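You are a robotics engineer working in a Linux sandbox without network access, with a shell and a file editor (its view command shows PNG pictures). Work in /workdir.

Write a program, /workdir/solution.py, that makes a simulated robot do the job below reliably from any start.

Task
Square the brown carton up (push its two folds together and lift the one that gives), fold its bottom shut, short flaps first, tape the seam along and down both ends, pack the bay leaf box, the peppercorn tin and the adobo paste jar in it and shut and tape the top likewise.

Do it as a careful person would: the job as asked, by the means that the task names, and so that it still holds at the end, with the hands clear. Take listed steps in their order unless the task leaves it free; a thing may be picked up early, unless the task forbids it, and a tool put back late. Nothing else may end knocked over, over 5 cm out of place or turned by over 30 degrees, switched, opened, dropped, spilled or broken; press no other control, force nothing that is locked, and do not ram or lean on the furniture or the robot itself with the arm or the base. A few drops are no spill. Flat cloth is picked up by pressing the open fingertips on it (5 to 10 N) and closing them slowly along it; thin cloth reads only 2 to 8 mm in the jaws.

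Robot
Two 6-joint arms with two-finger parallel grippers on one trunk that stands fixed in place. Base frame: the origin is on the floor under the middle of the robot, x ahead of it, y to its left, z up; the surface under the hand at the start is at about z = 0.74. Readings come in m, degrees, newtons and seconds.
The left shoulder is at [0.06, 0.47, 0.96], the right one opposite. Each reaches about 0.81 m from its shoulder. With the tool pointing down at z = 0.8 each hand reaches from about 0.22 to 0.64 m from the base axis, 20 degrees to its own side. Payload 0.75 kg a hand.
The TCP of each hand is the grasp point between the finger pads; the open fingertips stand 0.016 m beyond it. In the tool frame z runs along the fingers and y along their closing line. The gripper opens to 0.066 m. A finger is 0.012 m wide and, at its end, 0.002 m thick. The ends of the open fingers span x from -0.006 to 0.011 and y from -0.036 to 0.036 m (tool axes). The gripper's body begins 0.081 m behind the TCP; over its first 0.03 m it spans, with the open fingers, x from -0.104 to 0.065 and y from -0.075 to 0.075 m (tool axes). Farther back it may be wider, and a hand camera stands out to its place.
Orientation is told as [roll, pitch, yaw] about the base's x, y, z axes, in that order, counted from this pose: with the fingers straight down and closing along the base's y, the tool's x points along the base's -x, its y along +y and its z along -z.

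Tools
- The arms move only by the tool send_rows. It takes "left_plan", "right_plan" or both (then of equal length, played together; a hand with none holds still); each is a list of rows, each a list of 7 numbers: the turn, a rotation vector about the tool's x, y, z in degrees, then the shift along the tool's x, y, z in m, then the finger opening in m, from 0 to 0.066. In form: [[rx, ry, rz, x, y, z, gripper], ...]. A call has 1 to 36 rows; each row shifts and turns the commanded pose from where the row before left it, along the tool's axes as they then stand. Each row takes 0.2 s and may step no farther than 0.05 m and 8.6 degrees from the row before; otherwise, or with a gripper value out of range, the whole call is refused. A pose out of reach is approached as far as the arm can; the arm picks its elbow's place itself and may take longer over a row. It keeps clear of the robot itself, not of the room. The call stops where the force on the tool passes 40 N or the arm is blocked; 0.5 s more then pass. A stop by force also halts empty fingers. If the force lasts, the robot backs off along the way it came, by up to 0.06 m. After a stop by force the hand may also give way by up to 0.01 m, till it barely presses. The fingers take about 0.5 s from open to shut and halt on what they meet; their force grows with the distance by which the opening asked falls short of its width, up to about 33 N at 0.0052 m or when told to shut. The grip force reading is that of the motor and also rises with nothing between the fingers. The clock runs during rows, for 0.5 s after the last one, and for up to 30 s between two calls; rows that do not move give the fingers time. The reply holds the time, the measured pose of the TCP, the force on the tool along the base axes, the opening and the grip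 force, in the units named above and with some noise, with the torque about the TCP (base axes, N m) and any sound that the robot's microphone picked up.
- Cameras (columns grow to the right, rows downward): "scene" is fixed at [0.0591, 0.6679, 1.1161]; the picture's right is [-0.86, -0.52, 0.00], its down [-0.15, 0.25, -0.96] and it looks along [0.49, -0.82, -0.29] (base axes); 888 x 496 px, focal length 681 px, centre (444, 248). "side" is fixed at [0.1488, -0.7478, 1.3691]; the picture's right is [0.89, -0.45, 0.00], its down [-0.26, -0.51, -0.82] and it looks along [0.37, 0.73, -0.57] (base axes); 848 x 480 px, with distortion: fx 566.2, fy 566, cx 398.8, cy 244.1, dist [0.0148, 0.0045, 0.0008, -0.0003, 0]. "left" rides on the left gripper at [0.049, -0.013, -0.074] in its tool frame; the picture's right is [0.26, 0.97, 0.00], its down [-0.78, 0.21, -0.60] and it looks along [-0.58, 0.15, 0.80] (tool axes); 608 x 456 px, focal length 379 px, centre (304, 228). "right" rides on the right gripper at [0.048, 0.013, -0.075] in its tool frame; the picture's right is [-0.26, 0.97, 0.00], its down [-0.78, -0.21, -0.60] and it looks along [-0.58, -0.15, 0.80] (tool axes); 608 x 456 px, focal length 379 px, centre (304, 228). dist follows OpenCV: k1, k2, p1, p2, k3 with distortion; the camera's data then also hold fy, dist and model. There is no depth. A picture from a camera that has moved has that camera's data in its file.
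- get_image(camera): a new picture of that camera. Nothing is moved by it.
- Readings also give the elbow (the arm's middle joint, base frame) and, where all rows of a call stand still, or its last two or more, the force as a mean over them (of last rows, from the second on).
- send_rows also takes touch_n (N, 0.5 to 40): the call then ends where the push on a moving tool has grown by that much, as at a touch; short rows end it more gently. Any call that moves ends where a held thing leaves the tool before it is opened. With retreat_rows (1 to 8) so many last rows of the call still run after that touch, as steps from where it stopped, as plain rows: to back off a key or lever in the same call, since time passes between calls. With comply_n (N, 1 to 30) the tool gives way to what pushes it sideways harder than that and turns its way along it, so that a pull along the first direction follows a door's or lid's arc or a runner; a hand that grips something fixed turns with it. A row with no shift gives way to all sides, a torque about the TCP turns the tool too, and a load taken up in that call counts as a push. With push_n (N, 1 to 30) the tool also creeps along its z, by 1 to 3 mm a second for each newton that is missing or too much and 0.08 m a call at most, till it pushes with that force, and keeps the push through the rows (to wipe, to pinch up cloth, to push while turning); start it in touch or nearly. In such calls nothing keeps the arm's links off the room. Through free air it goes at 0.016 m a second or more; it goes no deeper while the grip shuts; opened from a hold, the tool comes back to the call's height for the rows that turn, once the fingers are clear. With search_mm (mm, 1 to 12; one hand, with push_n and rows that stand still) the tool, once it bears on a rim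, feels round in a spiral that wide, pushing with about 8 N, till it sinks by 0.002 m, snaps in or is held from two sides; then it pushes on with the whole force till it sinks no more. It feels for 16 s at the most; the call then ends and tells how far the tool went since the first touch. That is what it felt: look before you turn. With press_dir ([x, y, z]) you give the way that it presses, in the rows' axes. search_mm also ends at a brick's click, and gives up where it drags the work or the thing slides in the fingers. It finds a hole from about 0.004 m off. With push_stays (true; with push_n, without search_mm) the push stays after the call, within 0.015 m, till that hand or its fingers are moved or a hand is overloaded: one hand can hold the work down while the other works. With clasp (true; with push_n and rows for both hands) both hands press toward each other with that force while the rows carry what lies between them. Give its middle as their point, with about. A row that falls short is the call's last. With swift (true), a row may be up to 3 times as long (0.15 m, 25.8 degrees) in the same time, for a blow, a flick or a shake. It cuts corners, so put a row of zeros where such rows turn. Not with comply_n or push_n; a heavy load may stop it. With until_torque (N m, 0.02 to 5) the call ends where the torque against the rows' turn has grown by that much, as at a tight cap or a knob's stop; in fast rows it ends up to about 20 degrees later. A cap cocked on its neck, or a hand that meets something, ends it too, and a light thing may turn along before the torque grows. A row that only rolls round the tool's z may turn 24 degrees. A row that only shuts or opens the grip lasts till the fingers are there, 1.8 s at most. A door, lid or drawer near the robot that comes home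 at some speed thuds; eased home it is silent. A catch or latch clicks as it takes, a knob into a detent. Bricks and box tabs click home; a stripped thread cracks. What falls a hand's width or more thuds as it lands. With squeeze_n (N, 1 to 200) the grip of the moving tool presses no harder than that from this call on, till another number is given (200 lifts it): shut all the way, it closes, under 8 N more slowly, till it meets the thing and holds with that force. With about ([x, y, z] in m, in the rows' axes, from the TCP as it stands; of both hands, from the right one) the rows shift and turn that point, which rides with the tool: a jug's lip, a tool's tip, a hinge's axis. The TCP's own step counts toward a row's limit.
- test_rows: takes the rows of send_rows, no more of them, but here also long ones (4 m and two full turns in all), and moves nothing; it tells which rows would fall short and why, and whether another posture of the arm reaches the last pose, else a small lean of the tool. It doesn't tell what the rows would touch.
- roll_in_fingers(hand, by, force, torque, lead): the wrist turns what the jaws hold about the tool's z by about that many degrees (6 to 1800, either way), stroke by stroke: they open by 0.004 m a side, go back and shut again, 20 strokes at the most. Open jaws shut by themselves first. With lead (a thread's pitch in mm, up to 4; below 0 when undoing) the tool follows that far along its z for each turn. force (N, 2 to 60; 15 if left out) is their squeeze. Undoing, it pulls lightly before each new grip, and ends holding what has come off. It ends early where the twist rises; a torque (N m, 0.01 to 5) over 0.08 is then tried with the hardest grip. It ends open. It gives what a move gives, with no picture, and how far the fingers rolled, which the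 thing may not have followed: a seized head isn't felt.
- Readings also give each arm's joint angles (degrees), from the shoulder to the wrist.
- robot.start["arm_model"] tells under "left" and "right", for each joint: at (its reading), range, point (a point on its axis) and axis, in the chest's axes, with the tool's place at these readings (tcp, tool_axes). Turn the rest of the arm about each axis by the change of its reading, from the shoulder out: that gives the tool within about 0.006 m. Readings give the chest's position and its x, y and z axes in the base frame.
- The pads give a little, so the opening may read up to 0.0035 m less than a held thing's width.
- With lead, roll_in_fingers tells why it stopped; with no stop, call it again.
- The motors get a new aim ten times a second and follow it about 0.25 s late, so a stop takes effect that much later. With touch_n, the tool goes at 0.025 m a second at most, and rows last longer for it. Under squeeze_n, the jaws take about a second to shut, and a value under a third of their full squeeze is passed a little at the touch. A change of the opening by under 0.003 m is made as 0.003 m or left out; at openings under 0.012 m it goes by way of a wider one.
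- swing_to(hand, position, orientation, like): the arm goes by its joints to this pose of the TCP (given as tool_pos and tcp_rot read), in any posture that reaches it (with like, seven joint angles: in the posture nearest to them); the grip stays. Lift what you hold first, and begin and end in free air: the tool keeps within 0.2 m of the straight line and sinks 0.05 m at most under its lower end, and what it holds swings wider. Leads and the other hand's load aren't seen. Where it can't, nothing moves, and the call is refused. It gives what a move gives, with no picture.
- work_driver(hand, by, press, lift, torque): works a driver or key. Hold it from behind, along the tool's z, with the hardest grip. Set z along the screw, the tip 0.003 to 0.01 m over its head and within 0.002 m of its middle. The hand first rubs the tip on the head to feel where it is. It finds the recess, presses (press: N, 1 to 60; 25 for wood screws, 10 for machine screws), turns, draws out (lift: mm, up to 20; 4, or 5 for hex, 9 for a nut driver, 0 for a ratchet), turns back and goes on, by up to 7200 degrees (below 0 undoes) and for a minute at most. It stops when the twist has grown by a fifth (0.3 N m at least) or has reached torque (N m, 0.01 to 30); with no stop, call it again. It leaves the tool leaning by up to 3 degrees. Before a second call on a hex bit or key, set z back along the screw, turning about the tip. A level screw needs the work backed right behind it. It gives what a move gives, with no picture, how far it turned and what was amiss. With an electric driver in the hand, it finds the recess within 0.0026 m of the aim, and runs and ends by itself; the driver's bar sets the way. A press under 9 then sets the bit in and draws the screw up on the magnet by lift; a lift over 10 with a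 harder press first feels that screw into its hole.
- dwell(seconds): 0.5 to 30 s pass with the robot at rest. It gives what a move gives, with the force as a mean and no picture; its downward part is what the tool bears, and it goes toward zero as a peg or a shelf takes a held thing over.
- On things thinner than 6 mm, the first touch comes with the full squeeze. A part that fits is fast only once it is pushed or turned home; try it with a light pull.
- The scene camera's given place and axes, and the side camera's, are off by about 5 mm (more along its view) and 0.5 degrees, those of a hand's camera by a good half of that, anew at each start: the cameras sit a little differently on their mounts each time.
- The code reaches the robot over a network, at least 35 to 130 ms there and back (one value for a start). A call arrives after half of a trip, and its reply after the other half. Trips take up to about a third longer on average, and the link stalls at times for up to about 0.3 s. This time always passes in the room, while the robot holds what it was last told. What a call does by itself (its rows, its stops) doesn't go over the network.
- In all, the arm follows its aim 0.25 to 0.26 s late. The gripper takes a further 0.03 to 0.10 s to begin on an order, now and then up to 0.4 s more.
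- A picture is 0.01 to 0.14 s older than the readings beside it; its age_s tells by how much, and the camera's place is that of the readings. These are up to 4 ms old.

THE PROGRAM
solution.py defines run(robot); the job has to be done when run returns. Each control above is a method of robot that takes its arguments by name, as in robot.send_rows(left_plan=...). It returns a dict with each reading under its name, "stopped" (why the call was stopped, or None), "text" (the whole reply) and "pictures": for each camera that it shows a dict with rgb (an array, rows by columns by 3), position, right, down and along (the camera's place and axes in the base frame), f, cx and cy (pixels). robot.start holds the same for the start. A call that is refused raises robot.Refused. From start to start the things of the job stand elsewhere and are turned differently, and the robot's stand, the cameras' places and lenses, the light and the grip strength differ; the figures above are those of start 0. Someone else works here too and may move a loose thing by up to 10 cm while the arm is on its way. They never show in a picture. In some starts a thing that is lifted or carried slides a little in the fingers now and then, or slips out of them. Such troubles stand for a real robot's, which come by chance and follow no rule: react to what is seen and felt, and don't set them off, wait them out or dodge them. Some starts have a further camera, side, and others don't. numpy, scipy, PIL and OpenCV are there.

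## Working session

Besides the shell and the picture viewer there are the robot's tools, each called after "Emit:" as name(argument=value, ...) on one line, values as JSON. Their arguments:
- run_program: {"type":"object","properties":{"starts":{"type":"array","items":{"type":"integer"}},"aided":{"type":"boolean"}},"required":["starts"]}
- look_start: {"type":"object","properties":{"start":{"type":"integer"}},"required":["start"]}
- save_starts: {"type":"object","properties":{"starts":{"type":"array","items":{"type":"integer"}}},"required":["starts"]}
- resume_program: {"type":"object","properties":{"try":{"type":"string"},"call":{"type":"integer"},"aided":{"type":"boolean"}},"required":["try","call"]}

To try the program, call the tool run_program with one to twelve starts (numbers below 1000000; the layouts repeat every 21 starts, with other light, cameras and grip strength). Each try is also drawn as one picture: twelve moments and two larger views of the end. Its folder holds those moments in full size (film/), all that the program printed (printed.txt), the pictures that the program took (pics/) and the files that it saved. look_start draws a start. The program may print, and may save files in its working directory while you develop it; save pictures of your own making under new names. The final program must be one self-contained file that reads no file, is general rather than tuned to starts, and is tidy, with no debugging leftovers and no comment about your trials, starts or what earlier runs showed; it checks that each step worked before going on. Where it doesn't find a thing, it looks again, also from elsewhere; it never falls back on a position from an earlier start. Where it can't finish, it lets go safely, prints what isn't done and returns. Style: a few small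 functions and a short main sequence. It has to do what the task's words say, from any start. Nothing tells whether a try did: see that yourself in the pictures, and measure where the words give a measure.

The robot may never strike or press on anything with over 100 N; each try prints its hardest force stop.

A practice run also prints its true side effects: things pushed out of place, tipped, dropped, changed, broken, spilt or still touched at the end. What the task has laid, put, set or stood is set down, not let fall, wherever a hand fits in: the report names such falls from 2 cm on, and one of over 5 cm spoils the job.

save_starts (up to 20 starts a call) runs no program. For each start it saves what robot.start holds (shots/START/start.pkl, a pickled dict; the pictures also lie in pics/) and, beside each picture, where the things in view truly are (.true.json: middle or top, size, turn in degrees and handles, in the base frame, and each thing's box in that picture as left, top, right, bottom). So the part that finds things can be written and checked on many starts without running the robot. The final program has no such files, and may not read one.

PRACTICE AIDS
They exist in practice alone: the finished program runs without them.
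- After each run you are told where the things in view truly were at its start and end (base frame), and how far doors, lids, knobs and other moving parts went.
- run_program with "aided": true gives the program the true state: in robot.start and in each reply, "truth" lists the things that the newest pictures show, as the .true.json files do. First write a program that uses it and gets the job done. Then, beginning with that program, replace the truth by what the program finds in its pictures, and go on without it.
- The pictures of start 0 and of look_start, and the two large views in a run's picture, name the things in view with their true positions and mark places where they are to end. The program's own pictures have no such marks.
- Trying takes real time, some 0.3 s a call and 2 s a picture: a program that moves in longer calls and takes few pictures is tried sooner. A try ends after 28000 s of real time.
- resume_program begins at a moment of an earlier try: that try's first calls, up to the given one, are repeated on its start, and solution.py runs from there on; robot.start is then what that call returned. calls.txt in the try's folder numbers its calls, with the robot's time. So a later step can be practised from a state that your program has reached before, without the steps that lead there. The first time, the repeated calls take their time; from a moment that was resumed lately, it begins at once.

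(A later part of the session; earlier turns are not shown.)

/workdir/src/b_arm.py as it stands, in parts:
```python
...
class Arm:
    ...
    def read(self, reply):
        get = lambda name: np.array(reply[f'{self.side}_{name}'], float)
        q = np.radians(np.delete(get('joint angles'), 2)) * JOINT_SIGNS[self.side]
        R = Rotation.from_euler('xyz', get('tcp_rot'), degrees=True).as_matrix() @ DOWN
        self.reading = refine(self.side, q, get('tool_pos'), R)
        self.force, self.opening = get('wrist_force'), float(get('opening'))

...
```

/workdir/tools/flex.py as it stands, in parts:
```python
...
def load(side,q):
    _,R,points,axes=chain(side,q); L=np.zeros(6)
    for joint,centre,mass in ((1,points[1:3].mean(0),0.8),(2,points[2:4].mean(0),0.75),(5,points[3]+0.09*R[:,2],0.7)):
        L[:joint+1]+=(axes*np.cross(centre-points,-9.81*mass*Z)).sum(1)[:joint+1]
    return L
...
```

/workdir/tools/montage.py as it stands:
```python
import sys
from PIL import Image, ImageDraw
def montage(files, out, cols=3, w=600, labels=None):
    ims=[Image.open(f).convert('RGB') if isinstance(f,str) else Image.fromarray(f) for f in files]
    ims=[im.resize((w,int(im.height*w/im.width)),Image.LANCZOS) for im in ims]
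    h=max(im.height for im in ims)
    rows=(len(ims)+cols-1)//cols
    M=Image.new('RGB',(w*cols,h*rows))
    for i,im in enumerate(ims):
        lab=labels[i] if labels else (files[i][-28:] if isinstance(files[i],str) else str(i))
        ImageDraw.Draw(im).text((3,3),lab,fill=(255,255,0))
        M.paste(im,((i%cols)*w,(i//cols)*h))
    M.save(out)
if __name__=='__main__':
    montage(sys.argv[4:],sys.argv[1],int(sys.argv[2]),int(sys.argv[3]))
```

```bash
cd /workdir; cat > tools/truth.py <<'E'
exec(open('/workdir/tools/lib.py').read())
run,calls,name=sys.argv[1:4]
log=pickle.load(open(glob.glob(f'/workdir/runs/{run}')[0]+'/log.pkl','rb')); lo,hi=map(int,calls.split('-'))
for e in log:
    if lo<=e['call']<=hi:
        r=e['rep']; t=[t for t in r.get('truth',[]) if name in t['name']]
        print(e['call'],e['name'],r.get('t'),r.get('right_tool_pos'),r.get('right_opening'),r.get('right_gripper_force'),r.get('heard'),[(x['centre'],x['yaw'],x['tilt']) for x in t])
E
python3 tools/truth.py 068_start130 62-67 gun; cat src/c_see.py | sed -n 1,140p
```

```text
62 send_rows 117.2 [0.4798, -0.569, 0.7696] 0.0216 33.1 None [([0.527, -0.548, 0.769], 1.0, 0)]
63 send_rows 119.8 [0.5247, -0.5654, 0.8945] 0.022 32.8 None [([0.566, -0.547, 0.85], 0.0, 37)]
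64 send_rows 121.5 [0.5232, -0.5649, 0.9636] 0.0216 32.6 None [([0.564, -0.547, 0.919], 0.0, 37)]
65 get_image None None None None None [([0.564, -0.547, 0.919], 0.0, 37)]
66 send_rows 122.8 [0.5337, -0.6711, 0.9779] 0.0216 33.0 None [([0.575, -0.652, 0.934], -1.0, 37)]
67 send_rows 124.8 [0.5373, -0.6713, 0.9342] 0.0 24.5 None [([0.457, -0.698, 0.769], -17.0, 0)]
# ---------------------------------------------------------------- pictures

def mount(side):
    """Place and axes (right, down, along) of a hand camera in the tool's frame."""
    s = 1 if side == 'left' else -1
    return V(0.0484, -0.0126 * s, -0.0741), frame(V(-0.5775, 0.153 * s, 0.802), V(0.2565 * s, 0.9665, 0))


def camera_pose(side, q, errors):
    p, R = forward(side, q + errors[:6])
    place, axes = mount(side)
    return p + R @ (place + errors[6:9]), R @ spin(errors[9:]) @ axes


def looking(side, eye, spot, roll):
    """A pose that puts the camera at eye, or as near as the arm reaches, with spot in the free part of the picture."""
    place, axes = mount(side)
    for share, rolled in itertools.product(np.arange(0, 0.6, 0.06), (0, 40, -40, 80, -80)):
        point = eye + (SHOULDER[side] - eye) * V(share, share, 0)
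        along = unit(spot - point)
        R = frame(along, np.cross(heading(roll + rolled), along)) @ rx(math.radians(-8)) @ axes.T
        p = point - R @ place
        if np.linalg.norm(p - R[:, 2] * HAND - SHOULDER[side]) < 0.572 and inverse(side, p, R) is not None:
            break
    return p, R, OPEN


def finger_points(opening):
    """Points on the hull of each finger, in the tool's frame."""
    finger = np.vstack([block((-0.002 - 0.02 * t, 0.007 + 0.026 * t), opening / 2 + V(0.003 * t, 0.002 + 0.022 * t), [z])
                        for t, z in ((0, 0.016), (0.25, 0.003), (0.5, -0.01), (1, -0.036), (1, -0.06))])
    return finger, finger * V(1, -1, 1)


def disc(radius):
    return cv2.getStructuringElement(cv2.MORPH_ELLIPSE, (2 * radius + 1,) * 2)


def sample(image, pixels, outside=0):
    return map_coordinates(image, [pixels[..., 1], pixels[..., 0]], order=1, cval=outside)


class View:
    """A picture from a hand camera."""

    def __init__(self, arm, picture):
        self.arm = arm
        self.focal, self.centre = picture['f'], V(picture['cx'], picture['cy']) - 0.5
        place, axes = mount(arm.side)
        R = np.column_stack([picture['right'], picture['down'], picture['along']]) @ axes.T
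        self.q = refine(arm.side, arm.reading, picture['position'] - R @ place, R)
        self.rgb = cv2.GaussianBlur(picture['rgb'].astype(np.float32), (0, 0), 0.7)
        self.hidden = np.ones(self.rgb.shape[:2], np.float32)
        self.hidden[3:-3, 3:-3] = 0
        for corners in finger_points(arm.opening):
            hull = cv2.convexHull(self.pixels(corners, (place, axes)).astype(np.int32))
            cv2.fillConvexPoly(self.hidden, hull, 1)
            cv2.polylines(self.hidden, [hull], True, 1, 34)

    @property
    def pose(self):
        return camera_pose(self.arm.side, self.q, self.arm.errors)

    def pixels(self, points, pose=None):
        place, axes = pose or self.pose
        seen = (points - place) @ axes
        return seen[..., :2] / np.maximum(seen[..., 2:], 0.005) * self.focal + self.centre

    def tint(self, blur=1.0):
        """Log ratios of red to green and of green to blue: colour whatever the brightness."""
        return -np.diff(np.log(cv2.GaussianBlur(self.rgb, (0, 0), blur) + 2), axis=2)

    def commonest(self, low, high):
        """The commonest tint within a range."""
        tints = self.tint(1.5)[(self.hidden == 0) & (self.rgb.mean(2) > 45)]
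        bins = [np.arange(a, b, 0.01) for a, b in zip(low, high)]
        counts = cv2.GaussianBlur(np.histogram2d(*tints.T, bins)[0], (0, 0), 1.5, borderType=cv2.BORDER_CONSTANT)
        return V(*low) + 0.01 * (V(*np.unravel_index(counts.argmax(), counts.shape)) + 0.5)

    def likeness(self, tint, spread):
        """From 0 to 1: how near each pixel comes to a tint."""
        return np.exp(-(((self.tint() - tint) / spread) ** 2).sum(2) / 2).astype(np.float32) * (self.rgb.max(2) > 22)

    def marks(self, colour):
        """From -1 to 1: whether each pixel has a colour; 0 where it is hidden or dark."""
        low, high, least, bridge = colour
        tint = self.tint() - self.arm.grey
        hue, strength = np.degrees(np.arctan2(tint[..., 1], tint[..., 0])), np.linalg.norm(tint, axis=2)
        marks = np.where((hue > low) & (hue < high), np.clip(3 * (strength / least - 1), -1, 1), -1)
        marks = cv2.morphologyEx(marks.astype(np.float32), cv2.MORPH_CLOSE, disc(bridge))
        return marks * (1 - self.hidden) * np.clip(self.rgb.max(2) / 20 - 1, 0, 1)

    def cover(self, bodies, pose):
        """The pixels that convex bodies, each given by its corners, would cover."""
        mask = np.zeros(self.hidden.shape, np.uint8)
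        for corners in bodies:
            cv2.fillConvexPoly(mask, cv2.convexHull((self.pixels(corners, pose) * 16).astype(np.int32)), 1, shift=4)
        return mask

    def from_above(self, image, height, middle, size, cell):
        """image laid out on a level plane (rows along x, columns along y), zero where it is hidden."""
        steps = np.arange(-size, size + cell / 2, cell)
        grid = np.stack(np.broadcast_arrays(middle[0] + steps[:, None], middle[1] + steps, height), -1)
        return sample(image * (1 - self.hidden), self.pixels(grid)).astype(np.float32), grid


def best_match(plan, grid, bodies, yaws, rim):
    """Score and site at which the ground plan of convex bodies, with a rim of something else, best matches a plan view."""
    cell = grid[1, 0, 0] - grid[0, 0, 0]
    half = round((np.linalg.norm(np.vstack(bodies)[:, :2], axis=1).max() + rim) / cell)
    best = (-np.inf, None)
    for yaw in yaws:
        shape = np.zeros((2 * half + 1,) * 2, np.float32)
        for body in bodies:
            cells = Site(NONE, yaw).points(body)[:, 1::-1] / cell + half
            cv2.fillConvexPoly(shape, cv2.convexHull((cells * 16).astype(np.int32)), 1, shift=4)
        kernel = 2 * shape - cv2.dilate(shape, disc(round(rim / cell)))
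        scores = cv2.filter2D(plan, -1, kernel, borderType=cv2.BORDER_CONSTANT) / np.abs(kernel).sum()
        at = np.unravel_index(scores.argmax(), scores.shape)
        if scores[at] > best[0]:
            best = (scores[at], Site(V(*grid[at][:2], TABLE), yaw))
    return best


def find_edges(view, image, pixels, normals, reach, least):
    """Along each normal, the pixel where image drops most, and whether the drop is clear."""
    steps = np.arange(-reach, reach + 0.01, 0.25 if reach < 5 else 0.5)
    line = pixels[:, None] + normals[:, None] * steps[:, None]
    drop = sample(image, line - normals[:, None]) - sample(image, line + normals[:, None])
    drop[sample(view.hidden, line, 1) > 0] = 0
    at = drop.argmax(1)
    return line[np.arange(len(line)), at], (drop.max(1) > least) & (at > 0) & (at < len(steps) - 1)


def climb(score, x, steps):
    """Pattern search for the x with the highest score."""
    best = score(x)
    for size in (1, 0.5, 0.25, 0.12):
        for _ in range(15):
            before = x
```

View /workdir/runs/068_start130/film/11_125s.png

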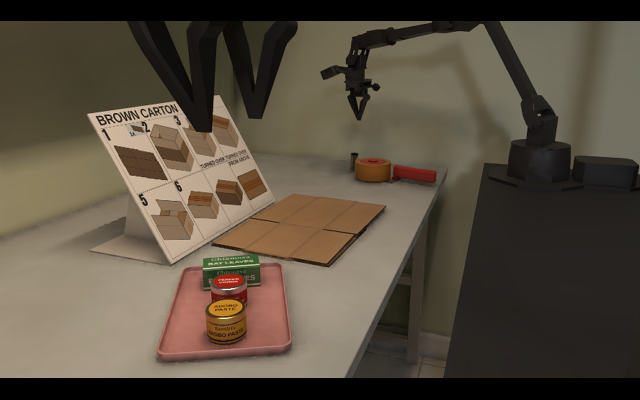

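```bash
cd /workdir; grep -H MOVED runs/06[0-8]_start*/log.txt | cut -c1-170 | sed 's/runs.//; s/.log.txt: *MOVED//' | awk '{k=$1" "$2" "$3; if (c[k]++<1) print}' | head -30; cat dry; sed -n 1,200p tools/dry.py; sed -n 140,279p src/c_see.py
```

```text
067_start42 bay leaf box [0.592, 0.153, 0.762] [0.606, 0.182, 0.762] -111.0 -103.0 0 calls 155 156
067_start42 adobo paste jar [0.446, 0.219, 0.764] [0.453, 0.229, 0.764] -115.0 -106.0 0 calls 155 156
067_start42 pink tray [0.519, 0.186, 0.747] [0.53, 0.207, 0.747] -115.0 -106.0 0 calls 155 156
067_start42 peppercorn tin [0.53, 0.206, 0.764] [0.544, 0.243, 0.764] -107.0 -110.0 0 calls 160 161
067_start42 brown carton [0.508, 0.147, 0.75] [0.511, 0.157, 0.75] -110.0 -110.0 4 calls 182 183
067_start43 adobo paste jar [0.506, 0.196, 0.764] [0.511, 0.235, 0.764] -167.0 -159.0 0 calls 72 73
067_start43 pink tray [0.523, 0.117, 0.747] [0.54, 0.161, 0.747] -167.0 -159.0 0 calls 45 73
067_start43 peppercorn tin [0.54, 0.161, 0.764] [0.562, 0.204, 0.764] -159.0 -153.0 0 calls 73 74
067_start46 peppercorn tin [0.505, 0.14, 0.764] [0.51, 0.157, 0.764] -153.0 -149.0 0 calls 95 96
067_start46 adobo paste jar [0.468, 0.211, 0.764] [0.469, 0.226, 0.764] -153.0 -149.0 0 calls 95 96
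067_start46 pink tray [0.505, 0.14, 0.747] [0.51, 0.157, 0.747] -153.0 -149.0 0 calls 45 97
067_start46 bay leaf box [0.555, 0.094, 0.762] [0.56, 0.102, 0.762] -144.0 -141.0 0 calls 190 191
067_start50 bay leaf box [0.371, 0.211, 0.762] [0.399, 0.31, 0.762] 16.0 10.0 0 calls 107 108
067_start50 peppercorn tin [0.387, 0.133, 0.764] [0.407, 0.23, 0.764] 12.0 6.0 0 calls 107 108
067_start50 adobo paste jar [0.403, 0.055, 0.764] [0.416, 0.151, 0.764] 12.0 6.0 0 calls 107 108
067_start50 pink tray [0.387, 0.133, 0.747] [0.408, 0.232, 0.747] 12.0 6.0 0 calls 107 110
067_start52 brown carton [0.423, -0.038, 0.742] [0.414, -0.088, 0.742] -91.0 -93.0 0 calls 38 101
067_start58 leaflet [0.622, -0.264, 0.873] [0.635, -0.264, 0.873] -80.0 -83.0 0 calls 124 125
067_start61 bay leaf box [0.671, 0.123, 0.762] [0.674, 0.131, 0.762] -72.0 -76.0 0 calls 126 127
067_start61 peppercorn tin [0.593, 0.104, 0.764] [0.596, 0.117, 0.764] -76.0 -80.0 0 calls 126 127
067_start61 adobo paste jar [0.515, 0.085, 0.764] [0.517, 0.102, 0.764] -76.0 -80.0 0 calls 126 127
067_start61 pink tray [0.593, 0.104, 0.747] [0.596, 0.117, 0.747] -76.0 -80.0 0 calls 126 127
068_start187 peppercorn tin [0.595, 0.105, 0.764] [0.598, 0.112, 0.764] -76.0 -77.0 0 calls 67 68
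068_start187 adobo paste jar [0.518, 0.085, 0.764] [0.52, 0.094, 0.764] -76.0 -77.0 0 calls 67 68
068_start232 bay leaf box [0.541, 0.039, 0.762] [0.545, 0.051, 0.762] -163.0 -163.0 0 calls 135 136
068_start232 peppercorn tin [0.523, 0.117, 0.764] [0.527, 0.129, 0.764] -167.0 -167.0 0 calls 135 136
068_start232 adobo paste jar [0.506, 0.196, 0.764] [0.51, 0.207, 0.764] -167.0 -167.0 0 calls 135 136
068_start232 pink tray [0.523, 0.117, 0.747] [0.528, 0.13, 0.747] -167.0 -167.0 0 calls 135 138
#!/bin/sh
cd /workdir; python3 tools/dry2.py "range(0,21,2)" $1 > /tmp/d0.txt 2>&1 & python3 tools/dry2.py "range(1,21,2)" $1 > /tmp/d1.txt 2>&1; wait; cat /tmp/d0.txt /tmp/d1.txt | cut -c1-600
# kinematic dry run of solution.py with a fake robot: catches errors and unreachable poses
import sys,os,pickle,json,glob,types
import numpy as np
start=int(sys.argv[1]); os.makedirs(f'/tmp/dry_start{start}',exist_ok=True); os.chdir(f'/tmp/dry_start{start}')
G={}; exec(compile(open('/workdir/solution.py').read(),'solution.py','exec'),G); globals().update({k:v for k,v in G.items() if k[0]!='_'})
T={}
for f in glob.glob(f'/workdir/shots/{start%21}/pics/*.true.json'):
    for t in json.load(open(f))['things']: T[t['name']]=t
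try: T.update(json.load(open(f'/workdir/layouts/{start%21}.json')))
except Exception: pass
i=T['brown carton inside']; c=V(*i['top'][:2],TABLE)+turn(Z,i['yaw'])@V(0,0.0447,0)
T.setdefault('brown carton',dict(name='brown carton',centre=list(c),yaw=i['yaw']))
g=c+turn(Z,i['yaw'])@V(.26,0,0)-Y*.14; T.setdefault('red tape gun',dict(name='red tape gun',centre=[g[0],g[1],.769],yaw=0,tilt=0,handles=[[g[0]-.093,g[1]-.02,.769]]))
T['brown carton left wall']['now']=50
class Fake:
    Refused=Exception
    def __init__(s): s.start=pickle.load(open(f'/workdir/shots/{start%21}/start.pkl','rb')); s.start['truth']=[] if RESUME else list(T.values()); s.t=0
    def rep(s):
        r=dict(s.start,stopped=None,text='',t=s.t,pictures={})
        for a in (G['SPY'].rig.left,G['SPY'].rig.right):
            p,R=forward(a.side,a.target); h=a.side
            r[h+'_tool_pos']=p; r[h+'_tcp_rot']=Rotation.from_matrix(R@DOWN).as_euler('xyz',degrees=True); r[h+'_joint angles']=np.insert(np.degrees(a.target*JOINT_SIGNS[h]),2,0); r[h+'_opening']=a.grip
        return r
    def send_rows(s,**kw): s.t+=0.5+0.2*len(kw.get('left_plan') or kw['right_plan']); return s.rep()
    def swing_to(s,**kw): return s.rep()
    def dwell(s,seconds): return s.rep()
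    def get_image(s,camera): return dict(pictures={camera:s.start['pictures'][camera]},text='',stopped=None)
def cal(rig):
    park(rig, rig.left); view_from(rig, rig.right, (0.3, -.24, 1.17), V(.42,-.24,TABLE), 90)
    for arm in (rig.right, rig.left):
        for eye, roll in CALIBRATION_VIEWS[arm.side]: view_from(rig, arm, eye, c+0.07*turn(Z,i['yaw'])@X, roll)
        park(rig, arm)
    return c,i['yaw'],np.zeros(1)
G['calibrate']=cal
G['DRY']=True
if len(sys.argv)>2:
    old=Rig.move
    def move(rig,left=None,right=None,**o):
        for a,path in ((rig.left,left),(rig.right,right)):
            if not path: continue
            q=a.target+a.errors[:6]; Q=[q]; W=[]
            for k in path:
                q1=inverse(a.side,k[0],k[1],q)
                if q1 is None: print('   unreachable',a.side,k[0],'span',np.linalg.norm(k[0]-k[1][:,2]*HAND-SHOULDER[a.side]).round(3)); break
                q=q1; Q.append(q); W.append(k[0]-k[1][:,2]*HAND)
            Q=np.degrees(Q); W=np.array(W).reshape(-1,3)
            if len(W): print(G['SPY'].n,sys._getframe(1).f_lineno,a.side[0],'span %.3f'%np.linalg.norm(W-SHOULDER[a.side],axis=1).max(),'wx %.2f wz %.2f'%(W[:,0].min(),W[:,2].min()),' '.join(f'{x:.0f}>{y:.0f}' for x,y in zip(Q[0,2:],Q[-1,2:])),'min|j5| %.0f'%np.abs(Q[:,4]).min(),'jump %.0f'%np.abs(np.diff(Q,axis=0)).max())
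        return old(rig,left,right,**o)
    Rig.move=move
G['run'](Fake()); print(start,open('log.txt').read().strip().split('\n')[-1][:150], G['SPY'].rep['t'])
            before = x
            for step in np.diag(steps * size)[steps != 0]:
                for trial in (x + step, x - step):
                    if (value := score(trial)) > best:
                        x, best = trial, value
                        break
            if x is before:
                break
    return x


def outline(view, bodies):
    """Points on the outline of convex bodies, as a mix of their corners; and the outward direction at each."""
    corners, mixes, normals, first = view.pixels(np.vstack(bodies)), [], [], 0
    for body in bodies:
        hull = first + cv2.convexHull(corners[first:first + len(body)].astype(np.float32), returnPoints=False).ravel()
        first += len(body)
        for a, b in zip(hull, np.roll(hull, -1)):
            side = corners[b] - corners[a]
            count = round(np.linalg.norm(side) / 5)
            for share in (np.arange(count) + 0.5) / max(count, 1):
                mixes.append(np.bincount([a, b], [1 - share, share], len(corners)))
                normals.append(unit(side[::-1] * V(1, -1)))
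    mixes, normals = np.reshape(mixes, (-1, len(corners))), np.reshape(normals, (-1, 2))
    outer = sample(view.cover(bodies, view.pose), mixes @ corners + 2 * normals) == 0
    keep = outer & (sample(view.hidden, mixes @ corners, 1) == 0)
    return mixes[keep], normals[keep]


def fit_outline(views, colour, bodies, guess, doubt):
    """Numbers (x, y, yaw, ...) for which bodies() has the outline of a colour.

    Also returns the share of the outline that is seen there, and by how many pixels the colour prevails within it.
    """
    marks, poses = [view.marks(colour) for view in views], [view.pose for view in views]
    x, doubt = V(*guess), V(*doubt)

    def overlap(x):
        parts = bodies(x)
        return sum(cv2.sumElems(cv2.copyTo(image, view.cover(parts, pose)))[0]
                   for view, pose, image in zip(views, poses, marks))

    def misses(x):
        corners = np.vstack(bodies(x))
        return np.concatenate([((mixes @ view.pixels(corners, pose) - found) * normals).sum(1)
                               for view, pose, (mixes, found, normals) in zip(views, poses, edges)])

    x = climb(overlap, x, doubt / 2 * ((np.arange(len(x)) < 3) | (doubt > 10)))
    for reach in (14, 8, 4, 3):
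        edges, count = [], 0
        for view, image in zip(views, marks):
            mixes, normals = outline(view, bodies(x))
            found, clear = find_edges(view, image, mixes @ view.pixels(np.vstack(bodies(x))), normals, reach, 0.4)
            edges.append((mixes[clear], found[clear], normals[clear]))
            count += len(mixes)
        scaled = least_squares(lambda y: np.r_[misses(guess + y * doubt), 3 * y], (x - guess) / (doubt + 1e-9),
                               loss='soft_l1' if reach > 5 else 'cauchy', f_scale=1.5, xtol=1e-3, ftol=1e-4).x
        x = guess + scaled * doubt
    return x, (np.abs(misses(x)) < 2.5).sum() / max(count, 20), overlap(x)


# ---------------------------------------------------------------- the flat carton, and calibration on it

LONG, WIDE, HIGH, FLAP, BOARD = 0.22, 0.15, 0.101, 0.076, 0.0035
CARD_SPREAD = V(0.05, 0.07)


def flat_outline():
    """Points on the flat carton's upper edges, and the outward direction at each.

    The frame stands on the table under the middle of the front wall, x toward the right fold.
    """
    edges = [((-0.11, 0.046), (-0.11, -0.046)), ((0.26, -0.046), (0.26, 0.046))]
    for left, right, end in ((-0.107, 0.037, 0.123), (0.043, 0.257, 0.127)):
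        corners = [(right, 0.052), (right, end), (left, end), (left, 0.052)]
        for a, b in zip(corners, corners[1:]):
            edges += [(a, b), ((b[0], -b[1]), (a[0], -a[1]))]
    points, outward = [], []
    for a, b in np.array(edges):
        n = int(np.linalg.norm(b - a) / 0.006)
        for t in (np.arange(n) + 0.5) / n:
            x, y = a + (b - a) * t
            points.append((x, y, min(0.0125, 0.0081 + 0.035 * (x + 0.11))))
            outward.append(unit(np.cross(np.r_[b - a, 0], Z)))
    return np.array(points), np.array(outward)


def spot_flat(view):
    """The flat carton's rough site in a picture, or None."""
    card = view.likeness(view.commonest((0.17, 0.3), (0.5, 0.62)), CARD_SPREAD)
    plan, grid = view.from_above(2 * card - 1, TABLE + 0.01, V(0.45, -0.15), 0.5, 0.005)
    score, middle = best_match(plan, grid, [block((-0.183, 0.183), (-0.123, 0.123), [0])], range(-180, 0, 3), 0.03)
    return middle.moved(u=-0.075) if score > 0.25 else None


def locate_camera(view):
    """The camera's pose in the flat carton's frame and the covariance of that, or None."""
    rough = spot_flat(view)
    if rough is None:
        return None
    B, (place, axes) = rough.axes, view.pose
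    pose = lambda x: (B.T @ (place - rough.place) + x[:3], spin(x[3:]) @ B.T @ axes)
    points, outward = flat_outline()
    slot = (np.abs(points[:, 0] - 0.04) < 0.004) & (np.abs(outward[:, 0]) > 0.5)
    warmth, x = view.rgb[..., 0] - view.rgb[..., 2], np.zeros(6)
    for reach in (28, 15, 8, 4, 2.5, 2.5):
        pixels = view.pixels(points, pose(x))
        along = view.pixels(points + 0.001 * np.cross(Z, outward), pose(x)) - pixels
        normals = along[:, ::-1] * V(-1, 1) / np.linalg.norm(along, axis=1)[:, None]
        found, clear = find_edges(view, warmth, pixels, normals, reach, 8)
        clear &= ~slot | (reach < 10)
        miss = lambda x: ((view.pixels(points[clear], pose(x)) - found[clear]) * normals[clear]).sum(1)
        fit = least_squares(lambda x: np.r_[miss(x), x[:3] / 0.02, x[3:] / 0.06], x,
                            loss='cauchy', f_scale=max(0.5, reach / 6))
        x = fit.x
    return (*pose(x), np.linalg.inv(fit.jac.T @ fit.jac)) if (np.abs(miss(x)) < 0.8).sum() > 70 else None


ERROR_SIZES = np.r_[np.radians([1.5, 0.5, 0.5, 3, 2, 3]), [0.003] * 3, np.radians([0.3] * 3)]


def adjust(sightings, rough):
    """Errors of both arms and the carton's site that explain all sightings, and each one's misfit."""
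    weights = [np.linalg.cholesky(np.linalg.inv(0.5 * spread + np.diag([4e-4] * 3 + [1.2e-3] * 3) ** 2)).T
               for _, (_, _, spread) in sightings]

    def unpack(x):
        errors = {'left': x[:12] * ERROR_SIZES, 'right': x[12:24] * ERROR_SIZES}
        return errors, rough.moved(0.05 * x[24], 0.05 * x[25], 0, 10 * x[26])

    def misfits(x):
        errors, flat = unpack(x)
        for (view, (eye, axes, _)), weight in zip(sightings, weights):
            p, R = camera_pose(view.arm.side, view.q, errors[view.arm.side])
            yield weight @ np.r_[(p - flat.place) @ flat.axes - eye, rotvec(flat.axes.T @ R @ axes.T)]

    x = least_squares(lambda x: np.concatenate([*misfits(x), x]), np.zeros(27), loss='soft_l1', f_scale=2).x
    return *unpack(x), np.array([np.linalg.norm(m) for m in misfits(x)])
```

```bash
cd /workdir; cat tools/dry2.py; cat tools/ed.py
```

```text
# kinematic dry run of the whole job with vision stubbed: unreachable poses, tight spans, near misses of swings
import sys,os,pickle,types,traceback
exec(open('/workdir/tools/plans.py').read().split("if __name__=='__main__':\n  for")[0])
os.makedirs('/tmp/dry',exist_ok=True); os.chdir('/tmp/dry')
VERB=len(sys.argv)>2; NOTES=[]
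say=(lambda *a: print(*a) if str(a[0]).startswith(('    route',)) else None) if VERB else (lambda *a:None)
show=told=lambda *a:None
class Fake:
    Refused=Exception
    def __init__(s): s.start=pickle.load(open('/workdir/shots/0/start.pkl','rb')); s.t=0; s.n=0
    def rep(s):
        r=dict(s.start,stopped=None,text='',t=s.t,pictures={},heard='rip'); s.n+=1
        for a in rig.arms:
            p,R=forward(a.side,a.target); h=a.side
            r[h+'_tool_pos']=p; r[h+'_tcp_rot']=Rotation.from_matrix(R@DOWN).as_euler('xyz',degrees=True); r[h+'_joint angles']=np.insert(np.degrees(a.target*JOINT_SIGNS[h]),2,0); r[h+'_opening']=a.grip or (0.05 if STEP.startswith('pack') else 0.022)
        return r
    def send_rows(s,**kw): s.t+=0.5+0.2*len(kw.get('left_plan') or kw['right_plan']); return s.rep()
    def dwell(s,seconds): return s.rep()
Rig.look=lambda s,a: types.SimpleNamespace(arm=a)
def calibrate(rig):
    park(rig, rig.left); view_from(rig, rig.right, (0.3, -.24, 1.17), V(.42,-.24,TABLE), 90)
    for arm in (rig.right, rig.left):
        for eye, roll in CALIBRATION_VIEWS[arm.side]: view_from(rig, arm, eye, FLAT0.at(.07,0), roll)
        park(rig, arm)
    return FLAT0,[]
def find(views,kind,middle,size):
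    if kind is FLAT: return job.carton.site.moved(u=.075)
    return job.room.site(kind) if kind.name in job.room.things else ROOM.site(kind)
refit=lambda views,kind,rough: rough
bare_depth=lambda v,m: ROOM.back
fit_carton=lambda views,g:(1 if g is job.guesses[0] else 0,1,g)
tape_gaps=lambda *a:[0,0]
oldmove=Rig.move
def move(rig,left=None,right=None,**o):
    fr=sys._getframe(1); travel=fr.f_code.co_name=='travel'
    while fr.f_code.co_name in('travel','go','one','send','view_from','park','follow','settle','hover_over'): fr=fr.f_back
    where=f'{STEP}:{fr.f_code.co_name}:{fr.f_lineno}'; clouds=[]
    for a,path in ((rig.left,left),(rig.right,right)):
        if not path: clouds.append([a.goal[0]+np.vstack([HAND_POINTS,*finger_points(a.grip)])@a.goal[1].T]); continue
        q=a.target; Q=[q]; W=[]; C=[]
        for k in path:
            q1=inverse(a.side,k[0],k[1],q)
            if q1 is None: print('   unreachable',where,a.side,k[0],'span',np.linalg.norm(k[0]-k[1][:,2]*HAND-SHOULDER[a.side]).round(3)); break
            q=q1; Q.append(q); W.append(k[0]-k[1][:,2]*HAND); C.append(k[0]+np.vstack([HAND_POINTS,*finger_points(k[2])])@k[1].T)
        clouds.append(C)
        if not W: continue
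        Q=np.degrees(Q); W=np.array(W); span=np.linalg.norm(W-SHOULDER[a.side],axis=1); n=[]
        if span.max()>.583: n.append('span %.3f'%span.max())
        if span.min()<.19: n.append('span %.3f'%span.min())
        if W[:,0].min()<.135 and W[W[:,0].argmin(),2]<1.03: n.append('wrist %s'%W[W[:,0].argmin()].round(2))
        if np.abs(np.diff(Q,axis=0)).max()>15: n.append('jump %.0f'%np.abs(np.diff(Q,axis=0)).max())
        if not travel and np.abs(Q[:,4]).min()<12: n.append('j5 %.0f'%np.abs(Q[:,4]).min())
        if hasattr(job,'carton'):
            r=Room(0,0); r.things={k:v for k,v in job.room.things.items() if k!='carton' and not (k=='tape gun' and 'gun' in fr.f_code.co_name) and not(STEP.startswith('pack') and fr.f_code.co_name in('pick','put_down','put_in') and k in('tray',fr.f_locals['kind'].name))}
            if travel and job.carton.skew<45:
                top={'lying':.157,'inverted':.177,'upright':.105}[job.carton.lie]+(0 if job.carton.lie=='lying' or job.carton.flaps==SHUT else .076)
                r.note(BOX._replace(hull=(END,.127 if job.carton.lie=='lying' else SIDE_WALL,0,top)),job.carton.site)
            for k,v in r.things.items():
                one=Room(0,0); one.things={k:v}; g=one.gap(np.vstack(C))
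                if g<(.015 if travel else .006): n.append('%s %.0f'%(k,g*1000))
        if n: NOTES.append(f'{where} {a.side[0]} '+' '.join(n))
    if all(clouds):
        g=min(np.linalg.norm(clouds[0][min(i,len(clouds[0])-1)][::3,None]-clouds[1][min(i,len(clouds[1])-1)][::3],axis=2).min() for i in range(0,max(map(len,clouds)),2))
        if g<(.012 if 'near_flap' in where else .03): NOTES.append(f'{where} hands %.0f'%(g*1000))
    return oldmove(rig,left,right,**o)
Rig.move=move
seen=set(); H=open('/workdir/dev/h2.py').read(); exec(H[H.index('def steps_of'):H.index('def run(robot)')])
for s in eval(sys.argv[1]):
    ROOM,FLAT0=true_room(s); robot=Fake(); rig=Rig(robot); job=Job(rig); NOTES.clear()
    todo=steps_of(job)
    try:
        for STEP,f in todo: f()
    except Exception as e: print('FAILED',STEP,[l.strip()[-45:] for l in traceback.format_exc().split('\n') if 'File' in l][-3:],e)
    new=[n for n in dict.fromkeys(NOTES) if n not in seen]; seen|=set(new)
    print('#',s,'t %.0f calls %d'%(robot.t,robot.n),'; '.join(new))
def sub(f,a,b,n=1):
    f='/workdir/'+f; s=open(f).read(); assert a in s,(f,a); open(f,'w').write(s.replace(a,b) if n==0 else s.replace(a,b,n))
def between(f,a,b,new):
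    f='/workdir/'+f; s=open(f).read(); i=s.index(a); j=s.index(b,i) if b else len(s); open(f,'w').write(s[:i]+new+s[j:])
```

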